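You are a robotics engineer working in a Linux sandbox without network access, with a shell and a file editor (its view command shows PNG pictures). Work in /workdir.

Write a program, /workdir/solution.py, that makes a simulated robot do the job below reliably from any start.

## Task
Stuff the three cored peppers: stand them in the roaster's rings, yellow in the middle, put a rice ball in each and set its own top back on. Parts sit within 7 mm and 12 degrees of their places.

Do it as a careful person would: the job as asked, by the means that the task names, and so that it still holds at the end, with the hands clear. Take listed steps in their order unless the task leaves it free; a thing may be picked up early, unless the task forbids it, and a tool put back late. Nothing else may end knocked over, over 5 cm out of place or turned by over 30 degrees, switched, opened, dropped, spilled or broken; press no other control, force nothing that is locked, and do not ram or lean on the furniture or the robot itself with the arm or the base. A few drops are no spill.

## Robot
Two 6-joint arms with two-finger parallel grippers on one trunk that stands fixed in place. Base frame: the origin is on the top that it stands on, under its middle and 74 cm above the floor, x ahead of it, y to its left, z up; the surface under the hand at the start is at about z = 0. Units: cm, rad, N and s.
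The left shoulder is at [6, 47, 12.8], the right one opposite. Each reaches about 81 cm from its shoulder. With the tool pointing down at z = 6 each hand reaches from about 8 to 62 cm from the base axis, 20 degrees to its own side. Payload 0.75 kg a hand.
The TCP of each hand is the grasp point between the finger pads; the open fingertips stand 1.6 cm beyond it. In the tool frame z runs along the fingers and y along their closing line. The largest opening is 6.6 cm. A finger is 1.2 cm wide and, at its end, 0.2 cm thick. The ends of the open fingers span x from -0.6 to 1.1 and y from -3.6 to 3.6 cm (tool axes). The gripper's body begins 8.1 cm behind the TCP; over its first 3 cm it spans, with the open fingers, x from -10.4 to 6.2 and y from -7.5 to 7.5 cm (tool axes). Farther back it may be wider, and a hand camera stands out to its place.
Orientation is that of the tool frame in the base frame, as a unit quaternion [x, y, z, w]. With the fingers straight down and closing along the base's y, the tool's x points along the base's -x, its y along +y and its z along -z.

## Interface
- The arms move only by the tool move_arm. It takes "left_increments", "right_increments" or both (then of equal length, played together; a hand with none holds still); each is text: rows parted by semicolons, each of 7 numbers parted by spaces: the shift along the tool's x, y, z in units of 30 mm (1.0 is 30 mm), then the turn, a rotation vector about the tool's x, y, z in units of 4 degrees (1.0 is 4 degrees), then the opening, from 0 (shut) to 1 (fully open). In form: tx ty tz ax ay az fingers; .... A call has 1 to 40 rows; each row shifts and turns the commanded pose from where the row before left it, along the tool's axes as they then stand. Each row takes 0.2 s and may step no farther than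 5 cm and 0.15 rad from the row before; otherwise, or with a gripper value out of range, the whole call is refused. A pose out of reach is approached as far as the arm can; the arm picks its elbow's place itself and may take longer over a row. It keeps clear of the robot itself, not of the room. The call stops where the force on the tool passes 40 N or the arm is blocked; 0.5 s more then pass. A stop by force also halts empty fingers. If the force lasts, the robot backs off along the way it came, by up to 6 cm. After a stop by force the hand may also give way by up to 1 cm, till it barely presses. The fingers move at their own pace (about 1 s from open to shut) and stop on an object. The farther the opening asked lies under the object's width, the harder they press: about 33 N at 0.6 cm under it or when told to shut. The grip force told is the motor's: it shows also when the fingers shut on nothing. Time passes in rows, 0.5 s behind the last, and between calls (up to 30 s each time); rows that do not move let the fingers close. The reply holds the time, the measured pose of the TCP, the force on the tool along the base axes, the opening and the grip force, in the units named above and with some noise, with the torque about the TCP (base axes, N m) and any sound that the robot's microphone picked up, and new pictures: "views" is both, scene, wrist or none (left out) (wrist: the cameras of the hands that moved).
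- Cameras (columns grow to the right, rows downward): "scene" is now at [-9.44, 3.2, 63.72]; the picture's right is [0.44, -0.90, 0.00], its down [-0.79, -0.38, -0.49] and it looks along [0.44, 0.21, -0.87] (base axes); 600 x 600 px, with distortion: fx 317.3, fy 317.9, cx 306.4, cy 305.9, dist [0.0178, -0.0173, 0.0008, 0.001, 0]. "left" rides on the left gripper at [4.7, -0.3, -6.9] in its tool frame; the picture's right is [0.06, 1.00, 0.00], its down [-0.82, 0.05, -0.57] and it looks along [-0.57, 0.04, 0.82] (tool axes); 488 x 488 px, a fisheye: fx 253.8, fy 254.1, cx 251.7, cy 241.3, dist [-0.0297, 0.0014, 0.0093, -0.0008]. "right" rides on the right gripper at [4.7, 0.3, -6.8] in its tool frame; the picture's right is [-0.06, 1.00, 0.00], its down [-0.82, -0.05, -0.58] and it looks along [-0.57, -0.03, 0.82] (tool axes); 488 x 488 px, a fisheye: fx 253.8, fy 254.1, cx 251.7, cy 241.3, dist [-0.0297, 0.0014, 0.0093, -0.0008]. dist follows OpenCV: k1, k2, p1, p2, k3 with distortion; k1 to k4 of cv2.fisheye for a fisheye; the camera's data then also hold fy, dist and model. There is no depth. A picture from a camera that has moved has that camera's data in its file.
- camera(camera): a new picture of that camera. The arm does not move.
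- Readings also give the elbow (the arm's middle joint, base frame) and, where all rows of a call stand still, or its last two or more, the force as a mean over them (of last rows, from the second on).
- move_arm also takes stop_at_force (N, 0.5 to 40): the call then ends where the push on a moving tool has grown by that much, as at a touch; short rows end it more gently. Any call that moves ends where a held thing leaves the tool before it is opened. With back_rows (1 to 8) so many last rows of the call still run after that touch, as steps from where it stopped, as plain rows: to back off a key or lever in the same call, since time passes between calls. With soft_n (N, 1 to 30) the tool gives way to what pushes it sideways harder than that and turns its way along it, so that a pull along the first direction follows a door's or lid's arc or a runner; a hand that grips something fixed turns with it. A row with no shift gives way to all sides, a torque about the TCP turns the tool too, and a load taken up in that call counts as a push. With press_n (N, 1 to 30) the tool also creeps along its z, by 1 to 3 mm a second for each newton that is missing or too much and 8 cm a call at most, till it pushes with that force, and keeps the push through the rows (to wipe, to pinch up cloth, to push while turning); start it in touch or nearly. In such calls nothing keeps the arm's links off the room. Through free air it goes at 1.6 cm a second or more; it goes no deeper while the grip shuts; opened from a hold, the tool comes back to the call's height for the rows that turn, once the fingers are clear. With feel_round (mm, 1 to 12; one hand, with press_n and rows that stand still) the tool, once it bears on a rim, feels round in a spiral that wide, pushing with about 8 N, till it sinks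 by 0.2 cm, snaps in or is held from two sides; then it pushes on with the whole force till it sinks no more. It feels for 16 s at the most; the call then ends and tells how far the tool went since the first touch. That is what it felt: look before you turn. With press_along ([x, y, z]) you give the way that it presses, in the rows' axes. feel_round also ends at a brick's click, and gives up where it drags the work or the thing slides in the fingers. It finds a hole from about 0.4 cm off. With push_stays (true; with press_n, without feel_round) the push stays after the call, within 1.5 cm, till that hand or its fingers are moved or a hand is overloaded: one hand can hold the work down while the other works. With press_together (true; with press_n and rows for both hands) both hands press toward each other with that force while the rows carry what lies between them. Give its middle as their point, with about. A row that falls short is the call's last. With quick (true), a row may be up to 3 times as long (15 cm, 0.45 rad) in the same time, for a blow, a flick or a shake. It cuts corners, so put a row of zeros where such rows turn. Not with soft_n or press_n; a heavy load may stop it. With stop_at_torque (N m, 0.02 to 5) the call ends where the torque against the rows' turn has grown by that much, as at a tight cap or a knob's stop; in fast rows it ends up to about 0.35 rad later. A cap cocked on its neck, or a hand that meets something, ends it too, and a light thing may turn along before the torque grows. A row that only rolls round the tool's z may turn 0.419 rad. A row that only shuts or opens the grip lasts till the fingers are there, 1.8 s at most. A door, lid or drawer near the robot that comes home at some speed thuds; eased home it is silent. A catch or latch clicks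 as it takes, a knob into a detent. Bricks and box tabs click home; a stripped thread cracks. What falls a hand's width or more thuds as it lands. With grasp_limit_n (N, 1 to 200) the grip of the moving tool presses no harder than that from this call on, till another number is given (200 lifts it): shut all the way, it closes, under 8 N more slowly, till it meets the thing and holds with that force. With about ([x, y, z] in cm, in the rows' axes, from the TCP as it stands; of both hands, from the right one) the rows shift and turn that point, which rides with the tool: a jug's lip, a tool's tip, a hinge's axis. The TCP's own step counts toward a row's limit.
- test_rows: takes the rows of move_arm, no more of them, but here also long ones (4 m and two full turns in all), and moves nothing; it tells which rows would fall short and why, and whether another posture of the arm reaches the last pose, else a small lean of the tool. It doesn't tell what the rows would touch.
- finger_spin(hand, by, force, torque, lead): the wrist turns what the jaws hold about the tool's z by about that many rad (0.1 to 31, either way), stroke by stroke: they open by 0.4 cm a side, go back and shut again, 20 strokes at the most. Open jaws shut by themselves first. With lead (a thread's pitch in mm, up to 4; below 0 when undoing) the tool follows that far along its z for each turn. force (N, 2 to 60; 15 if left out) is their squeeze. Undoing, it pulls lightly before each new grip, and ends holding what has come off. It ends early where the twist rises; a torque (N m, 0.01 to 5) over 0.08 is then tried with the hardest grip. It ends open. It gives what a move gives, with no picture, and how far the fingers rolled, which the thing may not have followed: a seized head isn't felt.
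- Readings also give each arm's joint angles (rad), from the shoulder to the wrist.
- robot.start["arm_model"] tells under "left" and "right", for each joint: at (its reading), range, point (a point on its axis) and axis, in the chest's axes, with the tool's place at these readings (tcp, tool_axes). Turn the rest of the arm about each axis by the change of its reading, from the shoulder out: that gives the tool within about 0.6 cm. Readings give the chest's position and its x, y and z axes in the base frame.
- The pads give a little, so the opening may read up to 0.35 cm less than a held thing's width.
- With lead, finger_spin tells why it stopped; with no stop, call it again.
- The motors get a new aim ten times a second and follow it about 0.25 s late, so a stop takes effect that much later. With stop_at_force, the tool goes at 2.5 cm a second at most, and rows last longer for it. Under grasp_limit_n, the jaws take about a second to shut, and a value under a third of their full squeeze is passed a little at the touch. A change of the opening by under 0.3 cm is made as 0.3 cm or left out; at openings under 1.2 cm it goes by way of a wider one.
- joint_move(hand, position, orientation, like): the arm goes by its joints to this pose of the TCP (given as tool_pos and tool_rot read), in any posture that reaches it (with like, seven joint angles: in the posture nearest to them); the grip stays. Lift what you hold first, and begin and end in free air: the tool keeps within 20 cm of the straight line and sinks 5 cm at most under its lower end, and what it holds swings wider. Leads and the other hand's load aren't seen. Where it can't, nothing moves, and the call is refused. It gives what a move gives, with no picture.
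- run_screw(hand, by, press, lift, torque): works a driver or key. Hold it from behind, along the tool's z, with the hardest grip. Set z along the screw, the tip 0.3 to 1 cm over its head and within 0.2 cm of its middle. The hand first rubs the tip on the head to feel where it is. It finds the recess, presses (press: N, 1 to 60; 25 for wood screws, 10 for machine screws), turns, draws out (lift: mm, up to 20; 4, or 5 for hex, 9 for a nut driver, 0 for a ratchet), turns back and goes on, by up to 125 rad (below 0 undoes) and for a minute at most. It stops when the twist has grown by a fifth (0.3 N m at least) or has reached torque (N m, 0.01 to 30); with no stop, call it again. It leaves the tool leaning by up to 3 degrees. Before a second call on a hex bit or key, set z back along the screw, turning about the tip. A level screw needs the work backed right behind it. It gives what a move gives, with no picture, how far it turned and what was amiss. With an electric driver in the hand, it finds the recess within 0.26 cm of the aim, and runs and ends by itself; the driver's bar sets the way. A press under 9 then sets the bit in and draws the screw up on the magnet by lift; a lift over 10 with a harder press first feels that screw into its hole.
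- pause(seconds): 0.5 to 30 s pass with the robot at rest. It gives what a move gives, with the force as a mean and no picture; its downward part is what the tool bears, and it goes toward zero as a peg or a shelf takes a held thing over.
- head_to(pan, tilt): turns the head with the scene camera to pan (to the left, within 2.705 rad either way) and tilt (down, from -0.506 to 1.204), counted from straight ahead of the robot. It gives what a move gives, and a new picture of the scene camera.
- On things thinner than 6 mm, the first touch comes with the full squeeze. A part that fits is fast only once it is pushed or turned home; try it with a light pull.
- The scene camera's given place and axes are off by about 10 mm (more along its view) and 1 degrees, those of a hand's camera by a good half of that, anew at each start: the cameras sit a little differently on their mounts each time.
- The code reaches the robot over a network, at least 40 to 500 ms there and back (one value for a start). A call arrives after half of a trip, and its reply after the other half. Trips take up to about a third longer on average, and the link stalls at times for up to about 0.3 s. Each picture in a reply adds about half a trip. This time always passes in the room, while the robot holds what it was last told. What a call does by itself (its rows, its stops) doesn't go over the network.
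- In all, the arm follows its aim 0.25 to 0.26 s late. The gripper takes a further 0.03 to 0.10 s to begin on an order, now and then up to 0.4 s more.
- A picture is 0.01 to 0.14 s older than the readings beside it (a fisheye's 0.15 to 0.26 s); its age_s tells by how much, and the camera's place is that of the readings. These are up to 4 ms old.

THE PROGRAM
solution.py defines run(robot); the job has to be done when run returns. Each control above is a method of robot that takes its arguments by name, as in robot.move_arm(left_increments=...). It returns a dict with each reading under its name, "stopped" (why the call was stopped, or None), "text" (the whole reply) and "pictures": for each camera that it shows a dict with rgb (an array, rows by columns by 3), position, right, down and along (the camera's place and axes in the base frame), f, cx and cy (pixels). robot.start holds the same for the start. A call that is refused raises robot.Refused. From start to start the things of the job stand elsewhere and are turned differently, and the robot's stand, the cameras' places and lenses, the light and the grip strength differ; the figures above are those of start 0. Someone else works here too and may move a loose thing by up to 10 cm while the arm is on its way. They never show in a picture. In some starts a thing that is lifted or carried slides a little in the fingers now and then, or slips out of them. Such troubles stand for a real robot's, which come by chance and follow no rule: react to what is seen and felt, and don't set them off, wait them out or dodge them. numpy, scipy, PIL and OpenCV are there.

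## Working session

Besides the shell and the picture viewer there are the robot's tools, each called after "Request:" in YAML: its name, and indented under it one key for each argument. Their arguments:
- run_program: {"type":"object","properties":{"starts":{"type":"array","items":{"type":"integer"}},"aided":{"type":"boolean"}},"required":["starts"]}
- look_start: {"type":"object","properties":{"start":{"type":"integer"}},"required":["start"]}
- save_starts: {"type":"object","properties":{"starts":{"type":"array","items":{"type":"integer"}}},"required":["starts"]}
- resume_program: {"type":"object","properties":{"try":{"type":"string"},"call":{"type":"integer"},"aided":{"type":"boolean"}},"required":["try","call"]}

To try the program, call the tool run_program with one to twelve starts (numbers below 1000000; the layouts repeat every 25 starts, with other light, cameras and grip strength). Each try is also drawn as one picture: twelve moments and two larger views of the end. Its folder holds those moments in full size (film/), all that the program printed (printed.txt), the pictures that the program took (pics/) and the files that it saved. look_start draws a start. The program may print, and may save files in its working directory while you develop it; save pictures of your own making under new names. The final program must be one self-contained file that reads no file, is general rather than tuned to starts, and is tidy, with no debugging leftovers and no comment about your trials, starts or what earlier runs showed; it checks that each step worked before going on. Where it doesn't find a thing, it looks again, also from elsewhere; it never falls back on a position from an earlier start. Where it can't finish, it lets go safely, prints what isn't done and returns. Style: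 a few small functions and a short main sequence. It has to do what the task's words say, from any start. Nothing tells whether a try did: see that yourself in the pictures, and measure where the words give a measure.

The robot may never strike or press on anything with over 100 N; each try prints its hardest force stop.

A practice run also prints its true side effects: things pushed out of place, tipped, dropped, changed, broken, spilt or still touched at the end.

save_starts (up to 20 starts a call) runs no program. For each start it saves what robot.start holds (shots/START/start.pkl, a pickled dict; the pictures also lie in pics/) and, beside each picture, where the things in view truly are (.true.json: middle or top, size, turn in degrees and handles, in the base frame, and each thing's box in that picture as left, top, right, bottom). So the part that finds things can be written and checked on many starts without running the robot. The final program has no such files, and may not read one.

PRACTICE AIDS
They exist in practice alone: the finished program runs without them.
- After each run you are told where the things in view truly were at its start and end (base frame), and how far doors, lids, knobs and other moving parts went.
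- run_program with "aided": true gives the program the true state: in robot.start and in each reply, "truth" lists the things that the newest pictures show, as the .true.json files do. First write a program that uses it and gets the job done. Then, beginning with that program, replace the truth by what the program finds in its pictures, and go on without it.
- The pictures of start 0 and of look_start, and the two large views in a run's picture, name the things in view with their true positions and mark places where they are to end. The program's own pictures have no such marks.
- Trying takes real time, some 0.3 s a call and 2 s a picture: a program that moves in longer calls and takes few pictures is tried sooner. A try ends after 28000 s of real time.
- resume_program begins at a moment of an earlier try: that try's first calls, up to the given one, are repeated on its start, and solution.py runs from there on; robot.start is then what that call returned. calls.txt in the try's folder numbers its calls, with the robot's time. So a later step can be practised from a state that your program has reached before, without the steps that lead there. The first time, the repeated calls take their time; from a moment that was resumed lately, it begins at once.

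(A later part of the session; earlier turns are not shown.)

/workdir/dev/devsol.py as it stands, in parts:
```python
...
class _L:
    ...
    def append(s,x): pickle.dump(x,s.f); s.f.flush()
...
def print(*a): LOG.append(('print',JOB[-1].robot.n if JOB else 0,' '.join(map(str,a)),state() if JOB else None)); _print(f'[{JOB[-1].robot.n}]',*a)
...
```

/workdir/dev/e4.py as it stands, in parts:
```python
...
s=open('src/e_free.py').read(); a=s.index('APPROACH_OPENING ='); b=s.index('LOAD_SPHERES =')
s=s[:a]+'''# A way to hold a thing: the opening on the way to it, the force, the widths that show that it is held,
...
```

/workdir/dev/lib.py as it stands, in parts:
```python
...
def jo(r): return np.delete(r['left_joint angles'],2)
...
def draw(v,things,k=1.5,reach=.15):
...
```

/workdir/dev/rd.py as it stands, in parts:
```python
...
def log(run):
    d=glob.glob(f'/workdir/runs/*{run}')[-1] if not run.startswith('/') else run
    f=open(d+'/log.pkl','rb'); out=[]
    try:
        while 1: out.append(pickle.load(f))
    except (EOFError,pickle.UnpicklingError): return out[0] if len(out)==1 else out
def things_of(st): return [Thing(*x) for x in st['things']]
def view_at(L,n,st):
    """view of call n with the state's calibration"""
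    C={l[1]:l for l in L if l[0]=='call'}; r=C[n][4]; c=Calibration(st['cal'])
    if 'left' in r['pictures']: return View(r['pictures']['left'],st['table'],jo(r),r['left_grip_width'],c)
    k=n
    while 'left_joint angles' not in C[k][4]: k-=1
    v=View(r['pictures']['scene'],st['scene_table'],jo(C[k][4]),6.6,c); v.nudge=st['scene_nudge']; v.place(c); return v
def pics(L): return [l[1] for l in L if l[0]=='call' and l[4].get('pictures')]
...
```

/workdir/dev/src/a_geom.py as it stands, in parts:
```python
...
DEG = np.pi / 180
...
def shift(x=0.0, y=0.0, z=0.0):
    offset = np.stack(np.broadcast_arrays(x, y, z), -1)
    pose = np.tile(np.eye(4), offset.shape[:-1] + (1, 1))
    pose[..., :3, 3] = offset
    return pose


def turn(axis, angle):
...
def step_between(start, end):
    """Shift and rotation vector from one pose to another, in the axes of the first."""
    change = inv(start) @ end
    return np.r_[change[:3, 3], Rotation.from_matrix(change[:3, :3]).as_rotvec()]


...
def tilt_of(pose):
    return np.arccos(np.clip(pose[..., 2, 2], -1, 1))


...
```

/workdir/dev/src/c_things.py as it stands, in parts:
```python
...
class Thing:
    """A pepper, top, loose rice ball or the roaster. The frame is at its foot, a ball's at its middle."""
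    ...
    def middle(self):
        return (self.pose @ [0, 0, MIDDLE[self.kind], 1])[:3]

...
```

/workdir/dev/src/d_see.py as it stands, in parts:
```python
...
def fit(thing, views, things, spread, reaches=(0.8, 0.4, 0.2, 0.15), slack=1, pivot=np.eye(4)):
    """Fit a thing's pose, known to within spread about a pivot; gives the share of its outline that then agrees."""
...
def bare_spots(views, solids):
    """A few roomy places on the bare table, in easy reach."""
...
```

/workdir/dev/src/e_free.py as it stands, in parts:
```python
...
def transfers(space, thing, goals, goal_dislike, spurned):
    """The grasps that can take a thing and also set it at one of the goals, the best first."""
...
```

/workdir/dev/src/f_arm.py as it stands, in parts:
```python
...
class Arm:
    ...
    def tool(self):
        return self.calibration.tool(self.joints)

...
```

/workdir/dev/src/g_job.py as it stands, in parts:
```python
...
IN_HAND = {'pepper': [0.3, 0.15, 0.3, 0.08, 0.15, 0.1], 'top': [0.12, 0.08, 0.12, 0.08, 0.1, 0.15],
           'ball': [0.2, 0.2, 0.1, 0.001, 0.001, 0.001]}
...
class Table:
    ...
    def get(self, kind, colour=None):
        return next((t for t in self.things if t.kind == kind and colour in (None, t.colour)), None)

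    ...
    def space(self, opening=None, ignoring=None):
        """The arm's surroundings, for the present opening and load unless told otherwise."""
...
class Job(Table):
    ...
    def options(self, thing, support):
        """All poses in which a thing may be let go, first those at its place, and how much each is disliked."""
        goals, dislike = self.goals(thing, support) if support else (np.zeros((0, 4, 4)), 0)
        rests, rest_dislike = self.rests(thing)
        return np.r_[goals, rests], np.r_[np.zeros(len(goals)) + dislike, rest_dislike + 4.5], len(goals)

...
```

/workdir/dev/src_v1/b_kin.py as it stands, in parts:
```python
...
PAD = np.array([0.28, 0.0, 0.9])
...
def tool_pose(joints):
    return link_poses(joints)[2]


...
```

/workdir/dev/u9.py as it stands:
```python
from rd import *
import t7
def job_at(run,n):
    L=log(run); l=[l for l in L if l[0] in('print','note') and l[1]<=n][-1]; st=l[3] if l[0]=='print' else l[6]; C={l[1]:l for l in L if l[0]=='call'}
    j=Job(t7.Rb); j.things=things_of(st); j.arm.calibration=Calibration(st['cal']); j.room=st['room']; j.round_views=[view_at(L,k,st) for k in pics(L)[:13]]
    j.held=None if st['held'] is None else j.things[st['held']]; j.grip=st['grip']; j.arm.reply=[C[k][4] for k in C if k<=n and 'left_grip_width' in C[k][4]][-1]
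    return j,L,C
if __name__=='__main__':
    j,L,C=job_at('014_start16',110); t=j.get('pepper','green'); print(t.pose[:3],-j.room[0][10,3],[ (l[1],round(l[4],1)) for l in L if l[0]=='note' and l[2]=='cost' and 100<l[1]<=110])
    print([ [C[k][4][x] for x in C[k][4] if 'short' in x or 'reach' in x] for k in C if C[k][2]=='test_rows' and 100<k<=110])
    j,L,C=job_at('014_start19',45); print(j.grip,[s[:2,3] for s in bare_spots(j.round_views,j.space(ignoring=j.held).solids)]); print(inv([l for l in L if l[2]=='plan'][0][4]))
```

```bash
cd /workdir/dev; cat t7.py; cat lib.py | head -40; cat > v1.py <<'E'
from u9 import *
j,L,C=job_at('018_start24',296); t=j.get('pepper','yellow'); t.way='pepper'
print(t.pose[:3], j.get('roaster').pose[:3]); print([ (x.name,x.middle.round(0)) for x in j.things])
sp=j.space(6.6,t); print([s[:2,3] for s in bare_spots(j.round_views,sp.solids)])
import lib
goals,dis,n=j.options(t,j.get('roaster'))
up=(tilt_of(goals)<.3)
for name,sel in (('goal',np.arange(len(goals))<n),('upright rest',up&(np.arange(len(goals))>=n))):
    cs=[]
    lib.note=lambda *a: cs.append(a[2])
    g=transfers.__globals__; g['note']=lambda *a: cs.append(a[2])
    for gr in itertools.islice(transfers(sp,t,goals[sel],dis[sel],[]),3): print(name,cs[-1],180-tilt_of(t.pose@gr)/DEG)
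E
python v1.py
```

```text
import lib
from lib import *
class Rb:
    start={'left_joint angles':[.4,-.27,0,1.8,0,1.6,.4],'left_grip_width':6.6}
    def test_rows(**a): return {}
def note(tag,t,g,c=0):
    if tag=='cost': print(f' {t.colour[0]}{t.kind[0]}:{g:.1f}',end='')
    else: print(f'/{180-tilt_of(t.pose@g)/DEG:.0f}'+(f'L{np.arcsin(g[2,1])/DEG:.0f}' if t.kind=='pepper' and abs(g[2,1])>.01 else ''),end='')
lib.note=note
def simulate(j,kinds=('pepper','top')):
    c=j.arm.calibration
    for k in range(14):
        t=j.next_thing()
        if t is None: break
        j.arm.reply=Rb.start
        try: g=j.plan(t)
        except Trouble as e: print(' FAIL',e,t.middle,end=''); t.pose=j.goals(t,j.support(t))[0][0]; continue
        j.held=t; j.grip=inv(g) if t.kind!='pepper' else squared(inv(g),HOLDS[t.way]); q=c.joints(shift(z=LIFT)@t.pose@g); j.arm.reply={'left_joint angles':np.insert(q,2,0),'left_grip_width':{'pepper':5.1,'top':1.2,'ball':3.1}[t.kind]}
        goal,sup=j.choose(j.support(t)); G=goal(); print(f'>{180-tilt_of(G@inv(j.grip))/DEG:.0f}'+('' if sup else f'(rest {G[:2,3]} {tilt_of(G)/DEG:.0f})'),end='')
        try: j.space().route(q,c.joints(shift(z=LIFT)@G@inv(j.grip)))
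        except Trouble: print('NOROUTE',end='')
        t.pose=G; j.held=None
        if t.kind=='ball' and sup: sup.filled=True; j.things.remove(t)
def job_of(s):
    V,T,c,S=solved(s); j=Job(Rb); j.arm.calibration=c; j.things=S; j.room=find_room(V); j.round_views=V
    if s==16: j.get('pepper','green').pose=shift(8,62,0)
    return j
if __name__=='__main__':
  for s in map(int,sys.argv[1:] or [d.split('start')[1] for d in SURVEYS]):
    j=job_of(s); print(s,end=''); t0=time.time(); simulate(j); print(f' {time.time()-t0:.0f}s')
import pickle,glob,time,sys
for f in sorted(glob.glob('/workdir/dev/src/[a-z]_*.py')): exec(compile(open(f).read(),f,'exec'))
np.set_printoptions(precision=2,suppress=True,linewidth=200)
SURVEYS=sorted(glob.glob('/workdir/runs/00[89]_start*'),key=lambda s:int(s.split('start')[1]))
def jo(r): return np.delete(r['left_joint angles'],2)
def load(d):
    L=pickle.load(open(d+'/log.pkl','rb')); H=[l[1] for l in L if l[0]=='hand']; S=L[-1][1]; c=Calibration()
    tb=table_colour([h['pictures']['left'] for h in H]); V=[View(h['pictures']['left'],tb,jo(h),h['left_grip_width'],c) for h in H]
    p=S['pictures']['scene']; V.append(View(p,table_colour([p]),jo(H[-1]),6.6,c))
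    T={}
    for l in L:
        for t in l[1].get('truth',[]): T[t['name'],tuple(t['centre'])]=t
    return V,list(T.values())
def truething(t):
    n=t['name']; P=shift(*t['centre'][:2],t['foot_top_z'][0])@turn(Z,t['yaw']*DEG)
    if n=='pepper roaster': return Thing('roaster','blue',P)
    if n.startswith('cored'): return Thing('pepper',n.split()[1],P)
    if n.endswith('pepper top'): return Thing('top',n.split()[0],P)
    if n=='rice ball': return Thing('ball','rice',shift(*t['centre']))
def draw(v,things,k=1.5,reach=.15):
    im=v.picture['rgb'][...,::-1].astype(np.float32)*1.3; im[...,0]+=50*(v.free<128); im=cv2.resize(im.clip(0,255).astype(np.uint8),None,fx=k,fy=k,interpolation=cv2.INTER_CUBIC)
    for t in things:
        if (v.inverse@t.pose)[2,3]>1:
          for _,p,_ in outlines(v,t):
            for q in v.pixels(moved(t.pose,p)): cv2.circle(im,tuple(((q+.5)*k).clip(-99,9999).astype(int)),1,(255,255,255),-1)
        for m in matches([v],t,things,reach):
            for q in m.found: cv2.circle(im,tuple(((q+.5)*k).astype(int)),1,(255,0,255),-1)
    return im
def gauge(A,B):
    a,b=A[:,:2]-A[:,:2].mean(0),B[:,:2]-B[:,:2].mean(0); th=np.arctan2((a[:,0]*b[:,1]-a[:,1]*b[:,0]).sum(),(a*b).sum())
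    return shift(*B[:,:2].mean(0))@turn(Z,th)@shift(*-A[:,:2].mean(0))
def solved(s):
    d=[x for x in SURVEYS if x.endswith(f'start{s}')][0]; V,T=load(d); cv,S,N=pickle.load(open('/workdir/dev/cal.pkl','rb'))[d]; c=Calibration(cv)
    for v,n in zip(V,N): v.nudge=n; v.place(c)
    return V,T,c,[Thing(*x) for x in S]
def crop(v,t,S,size=200):
    q=v.pixels(t.middle[None])[0]; k=size/(7.5 if t.kind!='ball' else 5.5)/(v.picture['f']/norm(v.eye-t.middle)); A=np.array([[k,0,size/2-k*q[0]],[0,k,size/2-k*q[1]]])
    im=cv2.warpAffine(cv2.convertScaleAbs(v.picture['rgb'][...,::-1],alpha=1.4),A,(size,size),flags=cv2.INTER_CUBIC)
    for _,p,_ in outlines(v,t):
        for q in v.pixels(moved(t.pose,p)): cv2.circle(im,tuple((A@[*q,1]).round().clip(-99,999).astype(int)),1,(255,255,255),-1)
[[-0.02 -1.   -0.02  9.41]
 [ 0.15 -0.02  0.99 13.49]
 [-0.99  0.02  0.15  2.34]] [[-0.   -1.   -0.   32.08]
 [ 1.   -0.    0.   16.07]
 [-0.   -0.    1.   -0.  ]]
[('roaster', array([32., 16.,  1.])), ('green pepper', array([32.,  8.,  3.])), ('yellow top', array([37., 51.,  2.])), ('red top', array([25., 53.,  2.])), ('green top', array([39., 39.,  2.])), ('rice ball', array([20., -7.,  2.])), ('rice ball', array([ 33., -13.,   2.])), ('rice ball', array([27., -9.,  2.])), ('yellow pepper', array([ 9., 16.,  3.])), ('red pepper', array([32., 24.,  3.]))]
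[array([14.4, 10. ]), array([ 9.6, 16.4]), array([17.6, 18. ])]
goal 6.6845494651007265 11.495827907183212
goal 7.607882710512953 14.262515138726116
goal 7.870533545977973 48.593013891743084
upright rest 10.50420194867022 26.24963591857042
upright rest 11.041103240180309 41.454121578899674
upright rest 11.260323581471244 48.593013891743084[363 MB]
```

```bash
cd /workdir/dev; cat > v2.py <<'E'
from rd import *
L=log(sys.argv[1]); lo,hi=int(sys.argv[2]),int(sys.argv[3])
for l in L:
    if l[0]=='call' and lo<=l[1]<=hi:
        r=l[4]; print(l[1],l[2],l[3],'pos',r.get('left_tool_pos'),'w',r.get('left_grip_width'),'F',r.get('left_ft_force'),'q',np.round(jo(r),2) if 'left_joint angles' in r else '',r.get('stopped') or '',{k:v for k,v in r.items() if 'reach' in k or 'short' in k or 'sound' in k or 'hear' in k} or '')
E
python v2.py 018_start24 138 144; python rd.py 018_start17 225 345 | sed 's/ h[0-9]*([^)]*)//g' | cut -c1-320;  python v2.py 018_start17 266 280
```

```text
138 test_rows {} pos None w None F None q   {'every row is in reach': ''}
139 move_arm {} pos [9.53, 17.34, 10.84] w 6.59 F [0.5, -3.8, 0.2] q [ 1.4  -0.17  2.18  0.09  1.04  0.51]  
140 move_arm {} pos [9.25, 19.34, 8.36] w 6.59 F [1.0, -4.4, -0.4] q [ 1.41 -0.24  2.35  0.08  0.86  2.96]  
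141 move_arm {'views': 'wrist'} pos [9.25, 19.35, 8.35] w 6.59 F [1.3, -3.6, -0.7] q [ 1.41 -0.24  2.35  0.08  0.86  2.96]  
142 move_arm {} pos [9.15, 19.31, 7.4] w 6.59 F [0.2, 0.8, 0.6] q [ 1.47 -0.21  2.36 -0.02  0.84  3.05]  
143 move_arm {} pos [9.15, 19.32, 7.39] w 6.59 F [0.6, 1.0, 0.9] q [ 1.47 -0.21  2.36 -0.02  0.84  3.05]  {'left hand out of reach, approached as far as the arm can': 'row 1 (row 1: joint 6 at its end (1 is at the shoulder); short by 0.4 cm and 0.017 rad)'}
144 move_arm {} pos [9.15, 19.33, 7.38] w 6.59 F [-0.5, 1.3, 0.1] q [ 1.47 -0.21  2.36 -0.02  0.84  3.05]  
 t230p(1.1/1 0.70) PUT235[ 0.1 -0.1 -0.5]/0.6 in[0.8 0.8]
[243] t=622 yellow top cost 0.5#1 tilt 12: t246t(1.3/1 0.89) t249t(0.3/1 0.87)
[256] Looking again: DROP yellow top [37. 22. 11.] c267r(1.1/0 0.55) c267t(0.3/0 0.91) c267p(0.3/0 0.67) c267p(0.2/0 0.53) c267p(0.5/0 0.80) in[1.  0.7 0.6] in[] in[0.8 0.6 0.6]
[269] t=694 yellow top cost 23.7#1 tilt 9: t271t(1.3/2 0.73)
[276] STOP stopped in row 2 (left hand): the force on the tool passed its limit at 42 N (the readings are from after the stop); the commanded pose is now the measured one
[276] Looking again: the arm stopped: stopped in row 2 (left hand): the force on the tool passed its limit at 42 N (the readings are from after the stop); the commanded pose is now the measured one c288r(1.1/0 0.56) c288t(0.2/0 0.89) c288t(0.2/0 0.91) c288t(0.7/1 0.56) c288p(0.9/1 0.62) c288p(0.4/0 0.59) c288p(1.0/0 0.
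[290] t=741 yellow top cost 15.5#1 tilt 25: t293t(1.7/4 0.81) t296t(1.5/2 0.81)
[302] Looking again: DROP yellow top [31. 11.  7.] c314r(0.3/0 0.60) c314p(1.2/1 0.61) c314p(1.0/0 0.61) c314p(1.3/0 0.72) in[1.  0.8] in[0.9 0.9] in[0.9]
[316] t=811 yellow top cost 10.3#1 tilt 43: t319t(1.7/2 0.65) t323t(1.4/1 0.72) PUT332[ 0.3  0.6 -0.9]/1.0 t340t(4.5/3 0.15)
[340] Looking again: the yellow top is not where it was
266 move_arm {'views': 'wrist'} pos [36.53, 13.8, 18.5] w 6.6 F [-3.9, 5.3, -1.7] q [ 0.93  0.58  0.92 -0.24  1.97  2.39]  
267 camera {'camera': 'scene'} pos None w None F None q   
268 move_arm {} pos [36.55, 13.79, 18.5] w 6.6 F [-3.7, 4.3, -2.0] q [ 0.93  0.58  0.92 -0.24  1.97  2.39]  
269 test_rows {} pos None w None F None q   {'every row is in reach': ''}
270 move_arm {} pos [34.16, 18.31, 8.22] w 6.6 F [3.5, -4.2, -0.4] q [ 0.86  0.23  1.77 -0.14  1.13  1.21]  
271 move_arm {'views': 'wrist'} pos [34.14, 18.33, 8.22] w 6.6 F [2.7, -4.7, -0.4] q [ 0.86  0.23  1.77 -0.14  1.13  1.21]  
272 move_arm {} pos [34.31, 18.5, 7.42] w 6.6 F [3.4, -3.3, -0.3] q [ 0.84  0.23  1.8  -0.12  1.08  1.16]  
273 move_arm {} pos [34.38, 18.57, 7.2] w 6.6 F [0.3, -0.5, 1.6] q [ 0.84  0.23  1.8  -0.11  1.08  1.16]  
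274 move_arm {} pos [34.58, 18.71, 4.42] w 6.6 F [-4.0, 1.8, 21.9] q [ 0.83  0.28  1.84 -0.13  0.99  1.17]  
275 move_arm {} pos [34.62, 18.72, 4.41] w 6.6 F [-10.3, 6.7, 28.8] q [ 0.83  0.28  1.84 -0.13  0.99  1.18]  
276 move_arm {} pos [34.66, 18.67, 4.45] w 6.6 F [-0.9, -0.1, 5.0] q [ 0.84  0.28  1.84 -0.14  0.99  1.19] stopped in row 2 (left hand): the force on the tool passed its limit at 42 N (the readings are from after the stop); the commanded pose is now the measured one 
277 move_arm {} pos [34.66, 18.67, 4.46] w 6.6 F [0.3, -0.2, 2.2] q [ 0.84  0.28  1.84 -0.14  0.99  1.19]  
278 move_arm {} pos [34.66, 18.67, 4.47] w 6.6 F [-0.6, 0.1, 1.0] q [ 0.84  0.28  1.84 -0.14  0.99  1.19]  
279 move_arm {} pos [34.05, 18.61, 8.44] w 6.6 F [0.3, -1.1, -2.9] q [ 0.84  0.21  1.79 -0.12  1.12  1.18]  
280 move_arm {} pos [34.08, 18.59, 8.52] w 6.6 F [0.6, 0.0, -2.9] q [ 0.84  0.21  1.79 -0.12  1.12  1.18]  
```

```bash
cd /workdir/dev; python rd.py 018_start37 300 700 | sed 's/ h[0-9]*([^)]*)//g' | cut -c1-520; python rd.py 018_start41 90 135 | cut -c1-420; python v2.py 018_start41 110 119
```

```text
 PUT303[ 0.  -1.  -0.2]/1.2 in[0.8 0.7]
[311] t=797 yellow top cost 0.2#1 tilt 3: t314t(1.0/1 0.89) t318t(0.5/2 0.86) t324p(0.6/1 0.83)
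[327] Looking again: DROP yellow top [37. 28.  9.] c338r(0.2/0 0.59) c338p(0.3/1 0.40) c338p(0.7/5 0.40) c338p(0.5/0 0.78) c338p(0.4/0 0.82) in[0.9 0.8] in[0.9 0.8] c363r(0.0/0 0.51) c363t(0.1/0 0.91) c363t(0.1/0 0.84) c363p(0.4/0 0.71) c363p(0.5/0 0.81) in[0.9 0.8 0.8 0.7] in[0.9 0.8 0.9 0.7] in[0.9 0.8 0.8 0.7 0.7] in[0.9 0.8 0.9 0.7 0.6 0.8] in[]
[381] t=1033 yellow top cost 5.1#1 tilt 11: t383t(0.8/3 0.70) t386t(1.3/5 0.63) PUT397[-0.6  1.2 -2. ]/0.9 t405t(2.1/4 0.83)
[405] Looking again: a ball is not found c416r(1.0/0 0.57) c416t(0.1/0 0.84) c416t(0.4/0 0.85) c416t(0.5/0 0.87) c416p(0.3/0 0.43) c416p(0.7/0 0.79) c416p(0.7/0 0.74) in[] in[] in[] c442r(0.2/0 0.59) c442t(0.0/0 0.89) c442t(0.4/0 0.86) c442t(0.4/0 0.86) c442p(0.5/0 0.56) c442p(0.7/0 0.82) c442p(0.6/0 0.75) in[0.7 0.7] in[0.9 0.7] in[0.8]
[444] t=1218 red top cost 0.5#1 tilt 11: t448t(1.5/1 0.91) t451t(0.5/2 0.89) t459p(1.0/1 0.87) PUT464[ 0.5 -0.1 -0.4]/0.4 t473t(1.7/2 0.80)
[475] t=1300 green top cost 0.2#1 tilt 4: t478t(0.7/1 0.87) t484t(1.1/1 0.81) t490p(0.3/1 0.77) PUT497[-0.2  1.1  0.6]/0.7 t505t(1.2/2 0.67)
[507] t=1382 yellow top cost 0.2#1 tilt 2: t510t(1.0/0 0.88) t513t(0.9/1 0.79)
[516] STOP stopped in row 4 (left hand): the held thing left the tool; the commanded pose is now the measured one
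[516] Looking again: the arm stopped: stopped in row 4 (left hand): the held thing left the tool; the commanded pose is now the measured one c526t(0.5/0 0.76) c526p(0.1/0 0.73) in[] in[] in[0.8] t529p(0.6/1 0.71) W531(91,0.47)
[537] Looking again: the yellow top is not held c548r(0.7/0 0.58) c548t(0.7/0 0.74) c548t(0.5/0 0.70) c548p(0.8/0 0.41) c548p(1.4/1 0.42) in[] in[] c573r(0.1/0 0.49) c573t(0.7/0 0.76) c573t(0.5/1 0.76) in[] in[] in[] in[]
[580] Looking again: a pepper is not found c590r(0.5/0 0.58) c590t(0.3/0 0.78) c590t(0.3/0 0.74) c590t(0.3/0 0.51) in[] in[] in[] c615r(0.1/0 0.59) c615t(0.4/0 0.77) c615t(0.2/0 0.75) c615t(0.0/0 0.76) in[] in[] in[]
[617] t=1733 yellow top cost 4.9#1 tilt 3: t620t(0.3/0 0.71) t625t(0.3/0 0.75) PUT633[ 0.6 -1.2 -0.7]/0.4 t641t(1.0/2 0.88)
[641] Looking again: a ball is not found c652r(0.6/0 0.60) c652t(0.1/0 0.79) c652t(0.4/0 0.69) c652t(0.3/0 0.85) c652p(0.9/0 0.73) in[] in[] in[0.7]
[654] t=1827 yellow top cost 0.2#1 tilt 2: t656t(0.4/2 0.89) t662t(0.5/0 0.87) t667p(0.4/1 0.72) PUT673[-0.  -1.2 -0.6]/1.2 t681t(2.0/2 0.80) c687r(0.8/0 0.61) c687t(0.1/0 0.79) c687t(0.2/0 0.59) c687t(0.3/0 0.79) in[] in[] in[]
[692] Done.
 h91(0.4/2 0.68) t91r(1.3/0 0.67) h93(0.4/1 0.66) h95(0.3/1 0.66) h95(0.3/2 0.65) h95(0.3/1 0.64) PUT96[-0.7  0.3 -0.6]/0.3 t102p(1.0/1 0.72)
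[105] t=362 green pepper cost 8.4#2 tilt 15: t108p(0.9/1 0.79) t113p(0.4/3 0.68) h118(1.1/2 0.76) W118(22,0.41)
[118] Looking again: the arm does not follow c129t(0.3/0 0.85) in[] in[] in[] h131(1.0/1 0.74)
110 move_arm {} pos [8.99, 62.15, 8.82] w 6.59 F [-0.3, 0.9, 2.2] q [-1.1  -0.46  2.52 -0.22  1.26 -2.08]  
111 move_arm {} pos [8.32, 61.75, 5.39] w 6.59 F [0.8, -0.8, 1.9] q [-1.13 -0.39  2.62 -0.24  1.11 -2.07]  
112 move_arm {} pos [8.16, 61.77, 5.37] w 6.59 F [0.4, 1.2, 1.5] q [-1.14 -0.39  2.62 -0.24  1.11 -2.07]  
113 move_arm {'views': 'wrist'} pos [8.15, 61.75, 5.35] w 6.59 F [0.4, 0.3, 1.7] q [-1.14 -0.39  2.62 -0.24  1.11 -2.07]  
114 move_arm {} pos [8.12, 61.72, 5.32] w 6.59 F [-0.4, -0.3, 1.0] q [-1.14 -0.39  2.62 -0.24  1.11 -2.08]  
115 move_arm {} pos [8.09, 61.71, 5.31] w 6.59 F [0.2, 0.8, 0.4] q [-1.14 -0.39  2.62 -0.24  1.11 -2.08]  
116 move_arm {'grasp_limit_n': 6} pos [8.05, 61.71, 5.29] w 5.61 F [-0.1, -0.7, 1.0] q [-1.15 -0.39  2.62 -0.24  1.11 -2.08]  
117 move_arm {} pos [8.29, 61.7, 9.74] w 5.61 F [-1.6, 0.3, -3.1] q [-1.12 -0.49  2.52 -0.22  1.32 -2.13]  
118 move_arm {'views': 'wrist'} pos [8.31, 61.72, 9.77] w 5.61 F [-0.9, 0.6, -3.1] q [-1.12 -0.49  2.52 -0.22  1.32 -2.13]  
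119 move_arm {} pos [8.31, 61.73, 9.82] w 5.61 F [0.2, 1.0, -2.9] q [-1.12 -0.5   2.52 -0.22  1.32 -2.13]  
```

```bash
cd /workdir/dev; python v2.py 018_start37 513 538 | cut -c1-150; python rd.py 018_start37 507 540
```

```text
513 move_arm {'views': 'wrist'} pos [43.12, 42.22, 3.62] w 3.13 F [1.3, -0.2, 1.0] q [ 0.13  0.26  1.91  0.    1.02 -0.94]  
514 move_arm {} pos [43.17, 42.21, 3.59] w 3.13 F [-0.4, 0.3, 2.0] q [ 0.13  0.26  1.91  0.    1.02 -0.92]  
515 move_arm {'grasp_limit_n': 6} pos [43.14, 42.2, 3.5] w 1.54 F [0.6, 0.4, 4.6] q [ 0.13  0.26  1.91  0.    1.01 -0.92]  
516 move_arm {} pos [43.09, 42.21, 5.61] w 0.79 F [-1.2, 0.0, -0.9] q [ 0.13  0.22  1.88  0.    1.08 -0.92] stopped in row 4 (left hand): the held thi
517 move_arm {} pos [43.13, 42.21, 5.61] w 0.82 F [-1.9, 0.5, -1.6] q [ 0.13  0.22  1.88  0.    1.08 -0.92]  
518 move_arm {} pos [43.02, 42.23, 9.74] w 0.82 F [0.2, 0.0, -2.4] q [ 0.13  0.16  1.81  0.    1.22 -0.92]  
519 joint_move {'hand': 'left', 'position': [43.02611831805071, 42.215519426590745, 9.795408614501255], 'orientation': [0.4975449393125797, 0.86707092
520 move_arm {} pos [39.71, 41.61, 20.96] w 0.82 F [3.5, -0.6, 0.9] q [ 0.08 -0.24  1.93  0.15  1.17 -0.98]  
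521 move_arm {'views': 'wrist'} pos [39.7, 41.61, 20.95] w 0.82 F [4.1, 0.0, 1.8] q [ 0.08 -0.24  1.93  0.15  1.17 -0.98]  
522 move_arm {} pos [46.36, 32.04, 18.26] w 0.82 F [-6.3, 3.2, -2.7] q [ 0.44  0.46  1.11 -0.2   1.86 -1.12]  
523 move_arm {'views': 'wrist'} pos [46.37, 32.04, 18.23] w 0.82 F [-5.7, 2.6, -2.5] q [ 0.44  0.46  1.11 -0.2   1.87 -1.12]  
524 move_arm {} pos [49.22, 47.71, 20.19] w 0.82 F [-7.2, -1.2, -1.3] q [-0.21  0.52  1.02  0.48  1.99 -1.63]  
525 move_arm {'views': 'wrist'} pos [49.24, 47.71, 20.2] w 0.82 F [-6.2, -1.2, -1.0] q [-0.21  0.52  1.02  0.48  1.99 -1.63]  
526 camera {'camera': 'scene'} pos None w None F None q   
527 move_arm {} pos [38.14, 26.02, 15.43] w 0.82 F [6.2, -3.3, 1.1] q [ 0.55  0.17  1.61  0.06  1.46 -1.14]  
528 move_arm {} pos [34.39, 23.19, 14.58] w 0.82 F [5.3, -3.5, 1.3] q [ 0.72  0.09  1.74 -0.04  1.34 -1.03]  
529 move_arm {'views': 'wrist'} pos [34.38, 23.2, 14.58] w 0.82 F [3.8, -2.8, 0.5] q [ 0.72  0.09  1.74 -0.04  1.34 -1.03]  
530 move_arm {} pos [35.71, 28.61, 11.64] w 0.81 F [5.2, -3.1, 0.8] q [ 0.56  0.01  1.94 -0.01  1.16 -0.88]  
531 move_arm {'views': 'wrist'} pos [35.69, 28.62, 11.61] w 0.81 F [4.4, -2.6, 0.0] q [ 0.56  0.01  1.94 -0.01  1.16 -0.88]  
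532 move_arm {} pos [36.06, 28.55, 10.47] w 0.87 F [0.5, 0.5, 7.7] q [ 0.56  0.03  1.96 -0.02  1.1  -0.87]  
533 move_arm {} pos [35.62, 28.61, 9.76] w 0.66 F [1.5, -0.2, 4.9] q [ 0.56  0.04  1.96 -0.02  1.11 -0.88]  
534 move_arm {} pos [35.48, 28.63, 9.82] w 0.61 F [4.2, -2.9, -0.1] q [ 0.56  0.04  1.97 -0.01  1.11 -0.87]  
535 move_arm {} pos [35.56, 28.71, 9.88] w 0.55 F [1.3, -1.8, 1.7] q [ 0.56  0.04  1.97 -0.02  1.11 -0.87]  
536 move_arm {} pos [35.8, 28.62, 9.95] w 0.54 F [3.2, -1.8, 1.2] q [ 0.56  0.04  1.97 -0.02  1.1  -0.87]  
537 move_arm {'views': 'wrist'} pos [35.8, 28.63, 9.96] w 0.53 F [2.6, -2.2, 0.9] q [ 0.56  0.04  1.97 -0.02  1.1  -0.87]  
538 move_arm {} pos [35.79, 28.63, 9.97] w 0.53 F [2.5, -1.4, 1.3] q [ 0.56  0.04  1.97 -0.02  1.1  -0.87]  

[507] t=1382 yellow top cost 0.0#0 tilt 2: t510t(1.0/0 0.88) t513t(0.9/1 0.79)
[516] STOP stopped in row 4 (left hand): the held thing left the tool; the commanded pose is now the measured one
[516] Looking again: the arm stopped: stopped in row 4 (left hand): the held thing left the tool; the commanded pose is now the measured one c526t(0.5/0 0.76) c526p(0.1/0 0.73) in[] in[] in[0.8] h529(3.0/15 0.47) h529(3.1/17 0.48) h529(3.4/18 0.49) t529p(0.6/1 0.71) h531(1.3/5 0.24) h531(1.5/4 0.00) h531(3.8/14 0.18) W531(91,0.47)
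[537] Looking again: the yellow top is not held
```

```bash
cd /workdir/dev; cat > v3.py <<'E'
from rd import *
# whole pictures with the state's things drawn: RUN n...
L=log(sys.argv[1]); ims=[]
for n in map(int,sys.argv[2:]):
    l=[l for l in L if l[0]=='note' and l[1]>=n and l[2] not in('plan','cost')][0]; st=l[6]; S=things_of(st); v=view_at(L,n,st); im=draw(v,S,488/len(v.image)); cv2.putText(im,str(n),(5,20),0,.7,(255,255,255),2); ims.append(im)
while len(ims)%3: ims.append(ims[0]*0)
cv2.imwrite('t.png',np.vstack([np.hstack(ims[i:i+3]) for i in range(0,len(ims),3)]))
E
python -c "
from rd import *
L=log('018_start37'); print([n for n in pics(L) if 505<n<580])"
```

```text
[510, 513, 521, 523, 525, 526, 529, 531, 537, 543, 545, 547, 548, 550, 552, 554, 556, 558, 560, 562, 564, 566, 568, 570, 572, 573, 575, 577]
```

```bash
cd /workdir/dev; python v3.py 018_start37 513 521 529 531 537 543
```

```text
[303 MB]
```

View /workdir/dev/t.png

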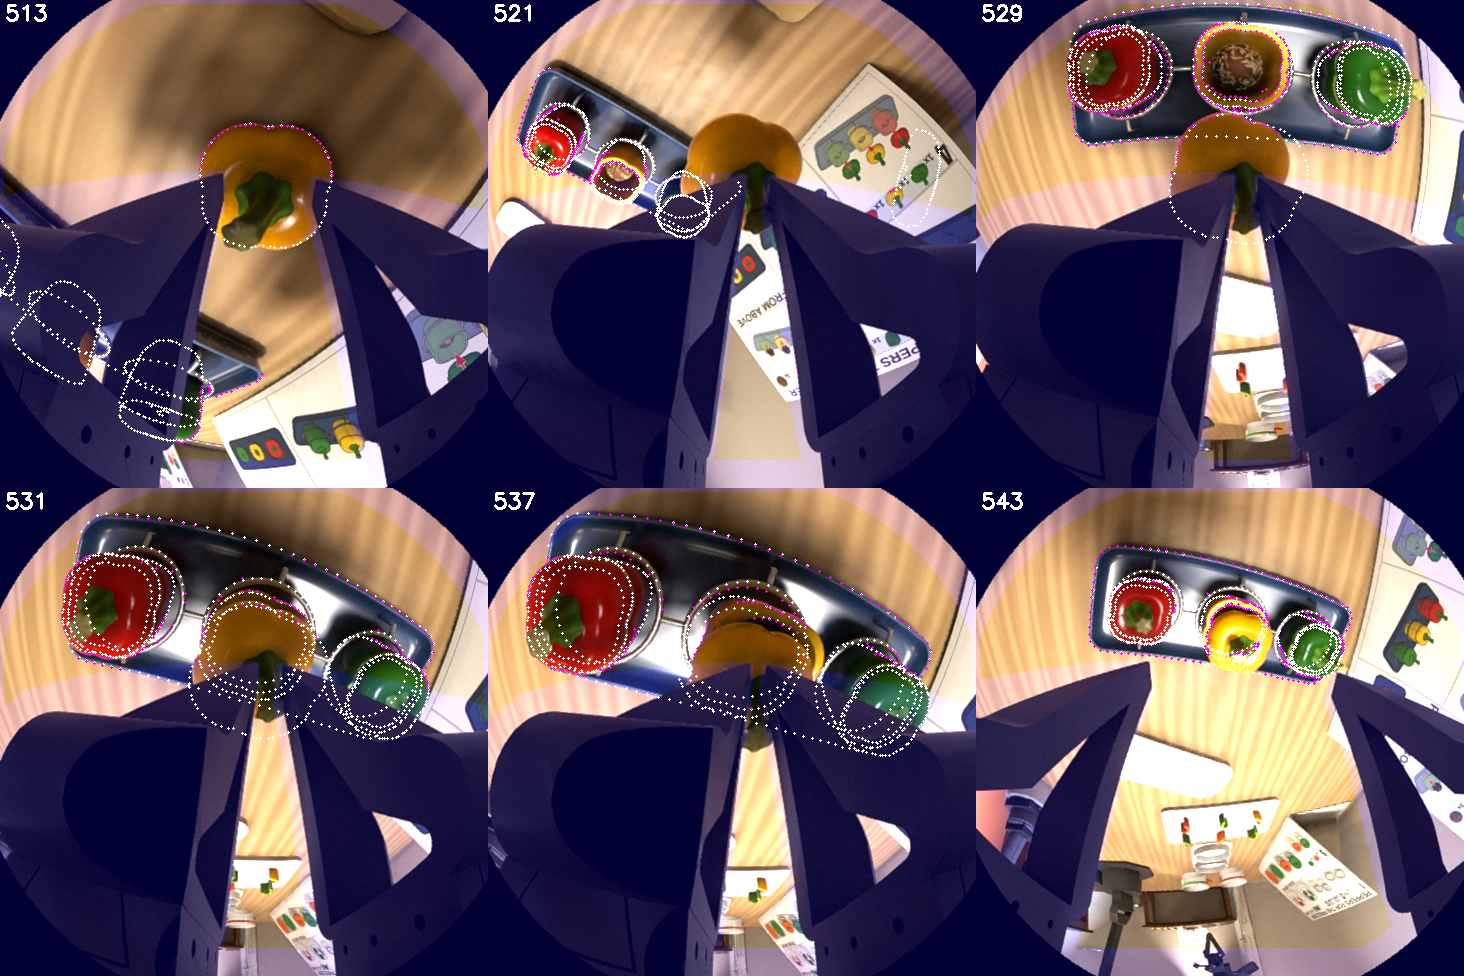

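```bash
cd /workdir/dev; ls ../runs | tr '\n' ' '; cat > v4.py <<'E'
from rd import *
import collections
R=collections.defaultdict(list); out=[]
for d in sorted(glob.glob('/workdir/runs/01[5-9]_*')+glob.glob('/workdir/runs/0[2-9]*_*')):
    try: L=log(d)
    except Exception: continue
    C={l[1]:l for l in L if l[0]=='call'}; best={}
    for l in L:
        if l[0]=='note' and l[2]=='hold':
            k=l[6]['things'][l[3]][0]; best[l[1]]=(k,max(l[5],best.get(l[1],(0,0))[1]))
    for n,(k,s) in best.items():
        w=C[n][4]['left_grip_width']; R[k].append((s,w))
        if s<.55 and k!='ball' or s<.35: out.append(f'{d[-11:]}:{n} {k} {s:.2f} w{w}')
    for n,l in C.items():
        if 'grasp_limit_n' in l[3] and n+1 in C:
            w0,w1=l[4]['left_grip_width'],C[n+1][4].get('left_grip_width'); R['close%.0f'%l[3]['grasp_limit_n']+('p' if w0>4 else '')].append((w0,w1))
            if abs(w0-w1)>.25: out.append(f'{d[-11:]}:{n} W {w0}->{w1}')
    del L,C
for k,v in R.items(): print(k,len(v),np.percentile(v,[0,1,5,50,95,99,100],axis=0).T)
print('; '.join(out))
E
python v4.py
```

```text
008_start1 008_start20 009_start12 009_start14 009_start16 009_start17 009_start19 009_start24 009_start3 009_start5 009_start6 010_start12 011_start0 011_start1 011_start20 011_start5 012_start1 013_start12 014_start1 014_start16 014_start19 014_start6 015_start16 016_start10 016_start16 016_start19 016_start2 016_start3 016_start4 016_start8 016_start9 017_start10 017_start11 017_start13 017_start14 017_start15 017_start18 017_start21 017_start22 017_start4 017_start9 018_start17 018_start23 018_start24 018_start25 018_start30 018_start34 018_start36 018_start37 018_start41 018_start7 pepper 466 [[0.47 0.51 0.6  0.71 0.81 0.87 0.9 ]
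 [5.1  5.12 5.15 5.21 5.47 5.66 5.68]]
ball 291 [[0.44 0.54 0.59 0.72 0.78 0.8  0.81]
 [3.01 3.01 3.02 3.12 3.21 3.46 3.48]]
top 334 [[0.   0.55 0.63 0.78 0.86 0.87 0.88]
 [0.81 0.95 1.04 1.12 1.16 3.8  5.17]]
close6p 137 [[5.08 5.11 5.16 5.22 5.44 5.65 5.98]
 [5.08 5.11 5.15 5.21 5.44 5.65 5.68]]
close4 76 [[3.01 3.02 3.04 3.12 3.21 3.46 3.48]
 [3.01 3.02 3.04 3.12 3.21 3.46 3.48]]
close6 87 [[0.96 1.02 1.06 1.12 1.18 1.24 1.54]
 [0.79 0.94 1.04 1.12 1.16 1.19 1.19]]
016_start16:127 W 5.98->5.68; /016_start8:311 top 0.00 w1.03; 017_start11:314 top 0.55 w1.14; 017_start15:77 pepper 0.52 w5.25; 017_start18:91 pepper 0.50 w5.19; 017_start18:147 pepper 0.52 w5.25; 017_start18:149 pepper 0.52 w5.25; 017_start18:154 pepper 0.53 w5.25; 018_start24:95 pepper 0.47 w5.19; 018_start24:639 pepper 0.54 w5.19; 018_start36:62 pepper 0.48 w5.25; 018_start36:128 pepper 0.48 w5.25; 018_start36:132 pepper 0.50 w5.25; 018_start37:128 pepper 0.54 w5.21; 018_start37:529 top 0.49 w0.82; 018_start37:531 top 0.24 w0.81; 018_start37:515 W 1.54->0.79; 018_start41:436 top 0.54 w1.08
```

```bash
cd /workdir/dev; cat > v5.py <<'E'
from rd import *
np.set_printoptions(precision=3)
L=log(sys.argv[1]); lo,hi=int(sys.argv[2]),int(sys.argv[3])
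for l in L:
    if l[0]=='follow' and lo<=l[1]<=hi:
        p0,p1,here,j,cmd,s,sb=l[2]; print(l[1],l[3],'goal-now',p1-j,'cmd-now',cmd-j,'tcp miss',norm((tool_pose(p1)-tool_pose(j))[:3,3]).round(2))
E
python v5.py 018_start41 100 135; python v5.py 018_start17 268 280
```

```text
101 30 goal-now [-0.004 -0.003 -0.004  0.001  0.004 -0.006] cmd-now [-0.004 -0.006 -0.016  0.003  0.004  0.003] tcp miss 0.23
107 74 goal-now [-0.006  0.008  0.006  0.    -0.003 -0.01 ] cmd-now [-0.01  -0.013  0.003 -0.002 -0.004 -0.012] tcp miss 0.34
109 2 goal-now [ 0.006  0.005  0.001  0.    -0.001  0.008] cmd-now [-0.004  0.003  0.002 -0.002 -0.004 -0.004] tcp miss 0.13
110 1 goal-now [ 0.004  0.003 -0.001  0.     0.004  0.005] cmd-now [ 0.004  0.006  0.001 -0.002 -0.     0.006] tcp miss 0.07
111 9 goal-now [-0.009 -0.001 -0.001  0.001  0.002 -0.01 ] cmd-now [-0.009  0.005 -0.001 -0.     0.002 -0.005] tcp miss 0.13
112 1 goal-now [ 0.001  0.    -0.001  0.     0.    -0.001] cmd-now [-0.008  0.005 -0.002 -0.     0.002 -0.011] tcp miss 0.05
114 1 goal-now [-0.03  -0.015  0.     0.025 -0.006 -0.008] cmd-now [-0.038 -0.02  -0.002  0.03  -0.004 -0.019] tcp miss 0.12
115 1 goal-now [-0.025 -0.015 -0.002  0.024 -0.006 -0.008] cmd-now [-0.062 -0.035 -0.004  0.054 -0.009 -0.026] tcp miss 0.22
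117 12 goal-now [-0.026 -0.006  0.     0.004 -0.001  0.003] cmd-now [-0.063 -0.041 -0.014  0.04  -0.005 -0.014] tcp miss 0.31
120 11 goal-now [-0.    -0.002  0.001  0.001  0.004  0.001] cmd-now [ 0.    -0.005 -0.002  0.003  0.006 -0.001] tcp miss 0.11
121 21 goal-now [-0.003  0.001  0.004  0.011 -0.003 -0.003] cmd-now [-0.001 -0.003  0.012  0.014 -0.002  0.001] tcp miss 0.24
124 37 goal-now [ 0.006  0.003 -0.005 -0.001 -0.003  0.005] cmd-now [ 0.004 -0.001 -0.     0.001 -0.006  0.008] tcp miss 0.22
127 49 goal-now [-0.005 -0.015  0.005  0.     0.007 -0.009] cmd-now [ 0.003 -0.001  0.002  0.001  0.007 -0.006] tcp miss 0.37
130 38 goal-now [ 0.005 -0.002 -0.007  0.003 -0.005  0.006] cmd-now [ 0.005 -0.002 -0.016  0.004 -0.003  0.005] tcp miss 0.42
132 7 goal-now [ 0.001  0.     0.005 -0.     0.001 -0.005] cmd-now [ 0.004 -0.002 -0.001 -0.    -0.002 -0.   ] tcp miss 0.22
133 1 goal-now [-0.001 -0.004  0.     0.     0.006  0.   ] cmd-now [ 0.003 -0.006 -0.001 -0.     0.008 -0.005] tcp miss 0.17
134 1 goal-now [ 0.     0.003 -0.002  0.002 -0.006  0.006] cmd-now [ 0.003 -0.019 -0.003  0.002  0.002  0.001] tcp miss 0.19
135 1 goal-now [ 0.     0.     0.     0.    -0.001 -0.004] cmd-now [ 0.003 -0.019 -0.003  0.002 -0.004  0.001] tcp miss 0.02
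270 37 goal-now [-0.     0.     0.003 -0.003 -0.004 -0.006] cmd-now [-0.002 -0.027  0.001 -0.    -0.006 -0.003] tcp miss 0.1
272 2 goal-now [-0.003 -0.     0.006  0.003 -0.008 -0.006] cmd-now [-0.005 -0.025  0.005  0.003 -0.013 -0.006] tcp miss 0.18
273 1 goal-now [ 0.004  0.003 -0.004 -0.002  0.009  0.003] cmd-now [-0.001 -0.004  0.001  0.001 -0.004 -0.003] tcp miss 0.13
274 6 goal-now [-0.006  0.017 -0.001  0.007 -0.011 -0.004] cmd-now [-0.008  0.013 -0.     0.003 -0.015 -0.008] tcp miss 0.68
275 1 goal-now [-0.001  0.017  0.    -0.003 -0.009 -0.003] cmd-now [-0.009  0.03  -0.     0.    -0.025 -0.006] tcp miss 0.68
279 8 goal-now [ 0.006 -0.009 -0.003 -0.005 -0.     0.001] cmd-now [ 0.008 -0.018 -0.008 -0.004  0.    -0.002] tcp miss 0.48
```

```bash
cd /workdir/dev; cat > v6.py <<'E'
from u9 import *
j,L,C=job_at('018_start37',526); st=[l for l in L if l[0]=='note' and l[1]==529][0][6]
v=view_at(L,529,st); t=j.held; tool=j.arm.calibration.tool(jo(C[529][4])); g0=j.grip
print(g0[:3])
for name,g in [('same',g0)]+[(f'z{z} x{a}',shift(z=z)@shift(*PAD)@turn(X,a*DEG)@shift(*-PAD)@g0) for z in (0,.6,1.2) for a in (-18,0,18)]:
    for lo in (1,2.5):
        t.pose=tool@g
        s=fit(t,[v],j.things,lo*np.array(IN_HAND['top']),(lo,.6*lo,.3,.2,.15),pivot=inv(g)@shift(*PAD))
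        print(name,lo,round(s,2),step_between(tool@g0,t.pose)*[1,1,1,57,57,57])
tr=[x for x in C[529][4]['truth'] if 'yellow' in x['name'] and 'top' in x['name']]; print(tr, Thing('top','yellow',tool@g0).middle)
E
python v6.py
```

```text
[[-0.01  1.    0.03 -0.27]
 [ 1.    0.01 -0.    0.03]
 [-0.    0.03 -1.    3.38]]
same 1 0.47 [ -0.2    0.3   -0.05   4.84   2.47 -13.87]
same 2.5 0.49 [ -0.26   0.26  -0.11   2.43   2.83 -17.3 ]
z0 x-18 1 0.44 [ -0.13   0.33  -0.07   5.34  -1.52 -11.31]
z0 x-18 2.5 0.51 [ -0.23   0.28  -0.13   4.61  -1.12 -16.69]
z0 x0 1 0.47 [ -0.2    0.3   -0.05   4.84   2.47 -13.87]
z0 x0 2.5 0.49 [ -0.26   0.26  -0.11   2.43   2.83 -17.3 ]
z0 x18 1 0.4 [-0.77  0.22  0.06  4.38 18.3   3.05]
z0 x18 2.5 0.49 [ -0.3    0.25  -0.15   1.8    7.22 -17.53]
z0.6 x-18 1 0.5 [ -0.26   0.23  -0.61   2.45  -2.03 -13.9 ]
z0.6 x-18 2.5 0.53 [ -0.31   0.19  -0.64   1.07  -1.32 -16.94]
z0.6 x0 1 0.51 [ -0.3    0.24  -0.62   2.67   3.48 -15.01]
z0.6 x0 2.5 0.52 [ -0.33   0.21  -0.7    2.53   2.85 -17.22]
z0.6 x18 1 0.46 [-0.65  0.14 -0.55  2.14 16.07  1.14]
z0.6 x18 2.5 0.5 [ -0.42   0.22  -0.73   2.09  10.98 -18.34]
z1.2 x-18 1 0.51 [ -0.34   0.17  -1.18   0.36  -3.03 -14.36]
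z1.2 x-18 2.5 0.63 [ -0.44   0.12  -1.7   -1.89  -2.43 -13.82]
z1.2 x0 1 0.54 [ -0.38   0.19  -1.21   1.36   4.07 -14.8 ]
z1.2 x0 2.5 0.73 [ -0.49   0.14  -1.77   0.03   6.64 -14.18]
z1.2 x18 1 0.57 [-0.56  0.12 -1.16  1.   14.49 -3.65]
z1.2 x18 2.5 0.75 [ -0.52   0.17  -1.58   0.14  14.85 -14.41]
[{'name': 'yellow pepper top', 'centre': [34.4, 22.9, 11.8], 'size': [5.3, 5.3, 3.9], 'yaw': 59.0, 'tilt': 22, 'foot_top_z': [9.0, 14.7]}] [34.63 23.11 11.99][326 MB]
```

```bash
cd /workdir/dev; cat > v7.py <<'E'
from rd import *
V=[];out=[]
for d in sorted(glob.glob('/workdir/runs/01[7-9]_*')+glob.glob('/workdir/runs/0[2-9]*_*')):
    L=log(d); C={l[1]:l for l in L if l[0]=='call'}
    for l in L:
        if l[0]=='follow' and l[3]<=2:
            p0,p1=l[2][:2]; k=l[1]-1
            while 'left_ft_force' not in C[k][4]: k-=1
            F=np.array(C[k][4]['left_ft_force']); m=(tool_pose(p1)-tool_pose(p0))[:3,3]; o=-F@m/max(norm(m),1e-3); V.append((o,norm(m),norm(F)))
            if o>10 or norm(F)>13: out.append(f'{d[-11:]}:{l[1]} {o:.0f}N {norm(m):.2f} {F}')
    del L,C
print(len(V),np.percentile(V,[50,90,99,99.9,100],axis=0).T); print('; '.join(out))
E
python v7.py; python v3.py 018_start17 271 281 293 319 323 339
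```

```text
1761 [[ 0.65  2.56  5.7   7.43 22.17]
 [ 0.23  0.93  1.3   1.58  1.62]
 [ 2.68  6.22  9.39 11.92 22.33]]
018_start17:275 22N 0.68 [-4.   1.8 21.9]Traceback (most recent call last):
  File "/workdir/dev/v3.py", line 5, in <module>
    l=[l for l in L if l[0]=='note' and l[1]>=n and l[2] not in('plan','cost')][0]; st=l[6]; S=things_of(st); v=view_at(L,n,st); im=draw(v,S,488/len(v.image)); cv2.putText(im,str(n),(5,20),0,.7,(255,255,255),2); ims.append(im)
                                                                                                                ~~~~~~~^^^^^^^^
  File "/workdir/dev/rd.py", line 15, in view_at
    v=View(r['pictures']['scene'],st['scene_table'],jo(C[k][4]),6.6,c); v.nudge=st['scene_nudge']; v.place(c); return v
           ~~~~~~~~~~~~~^^^^^^^^^
KeyError: 'scene'
```

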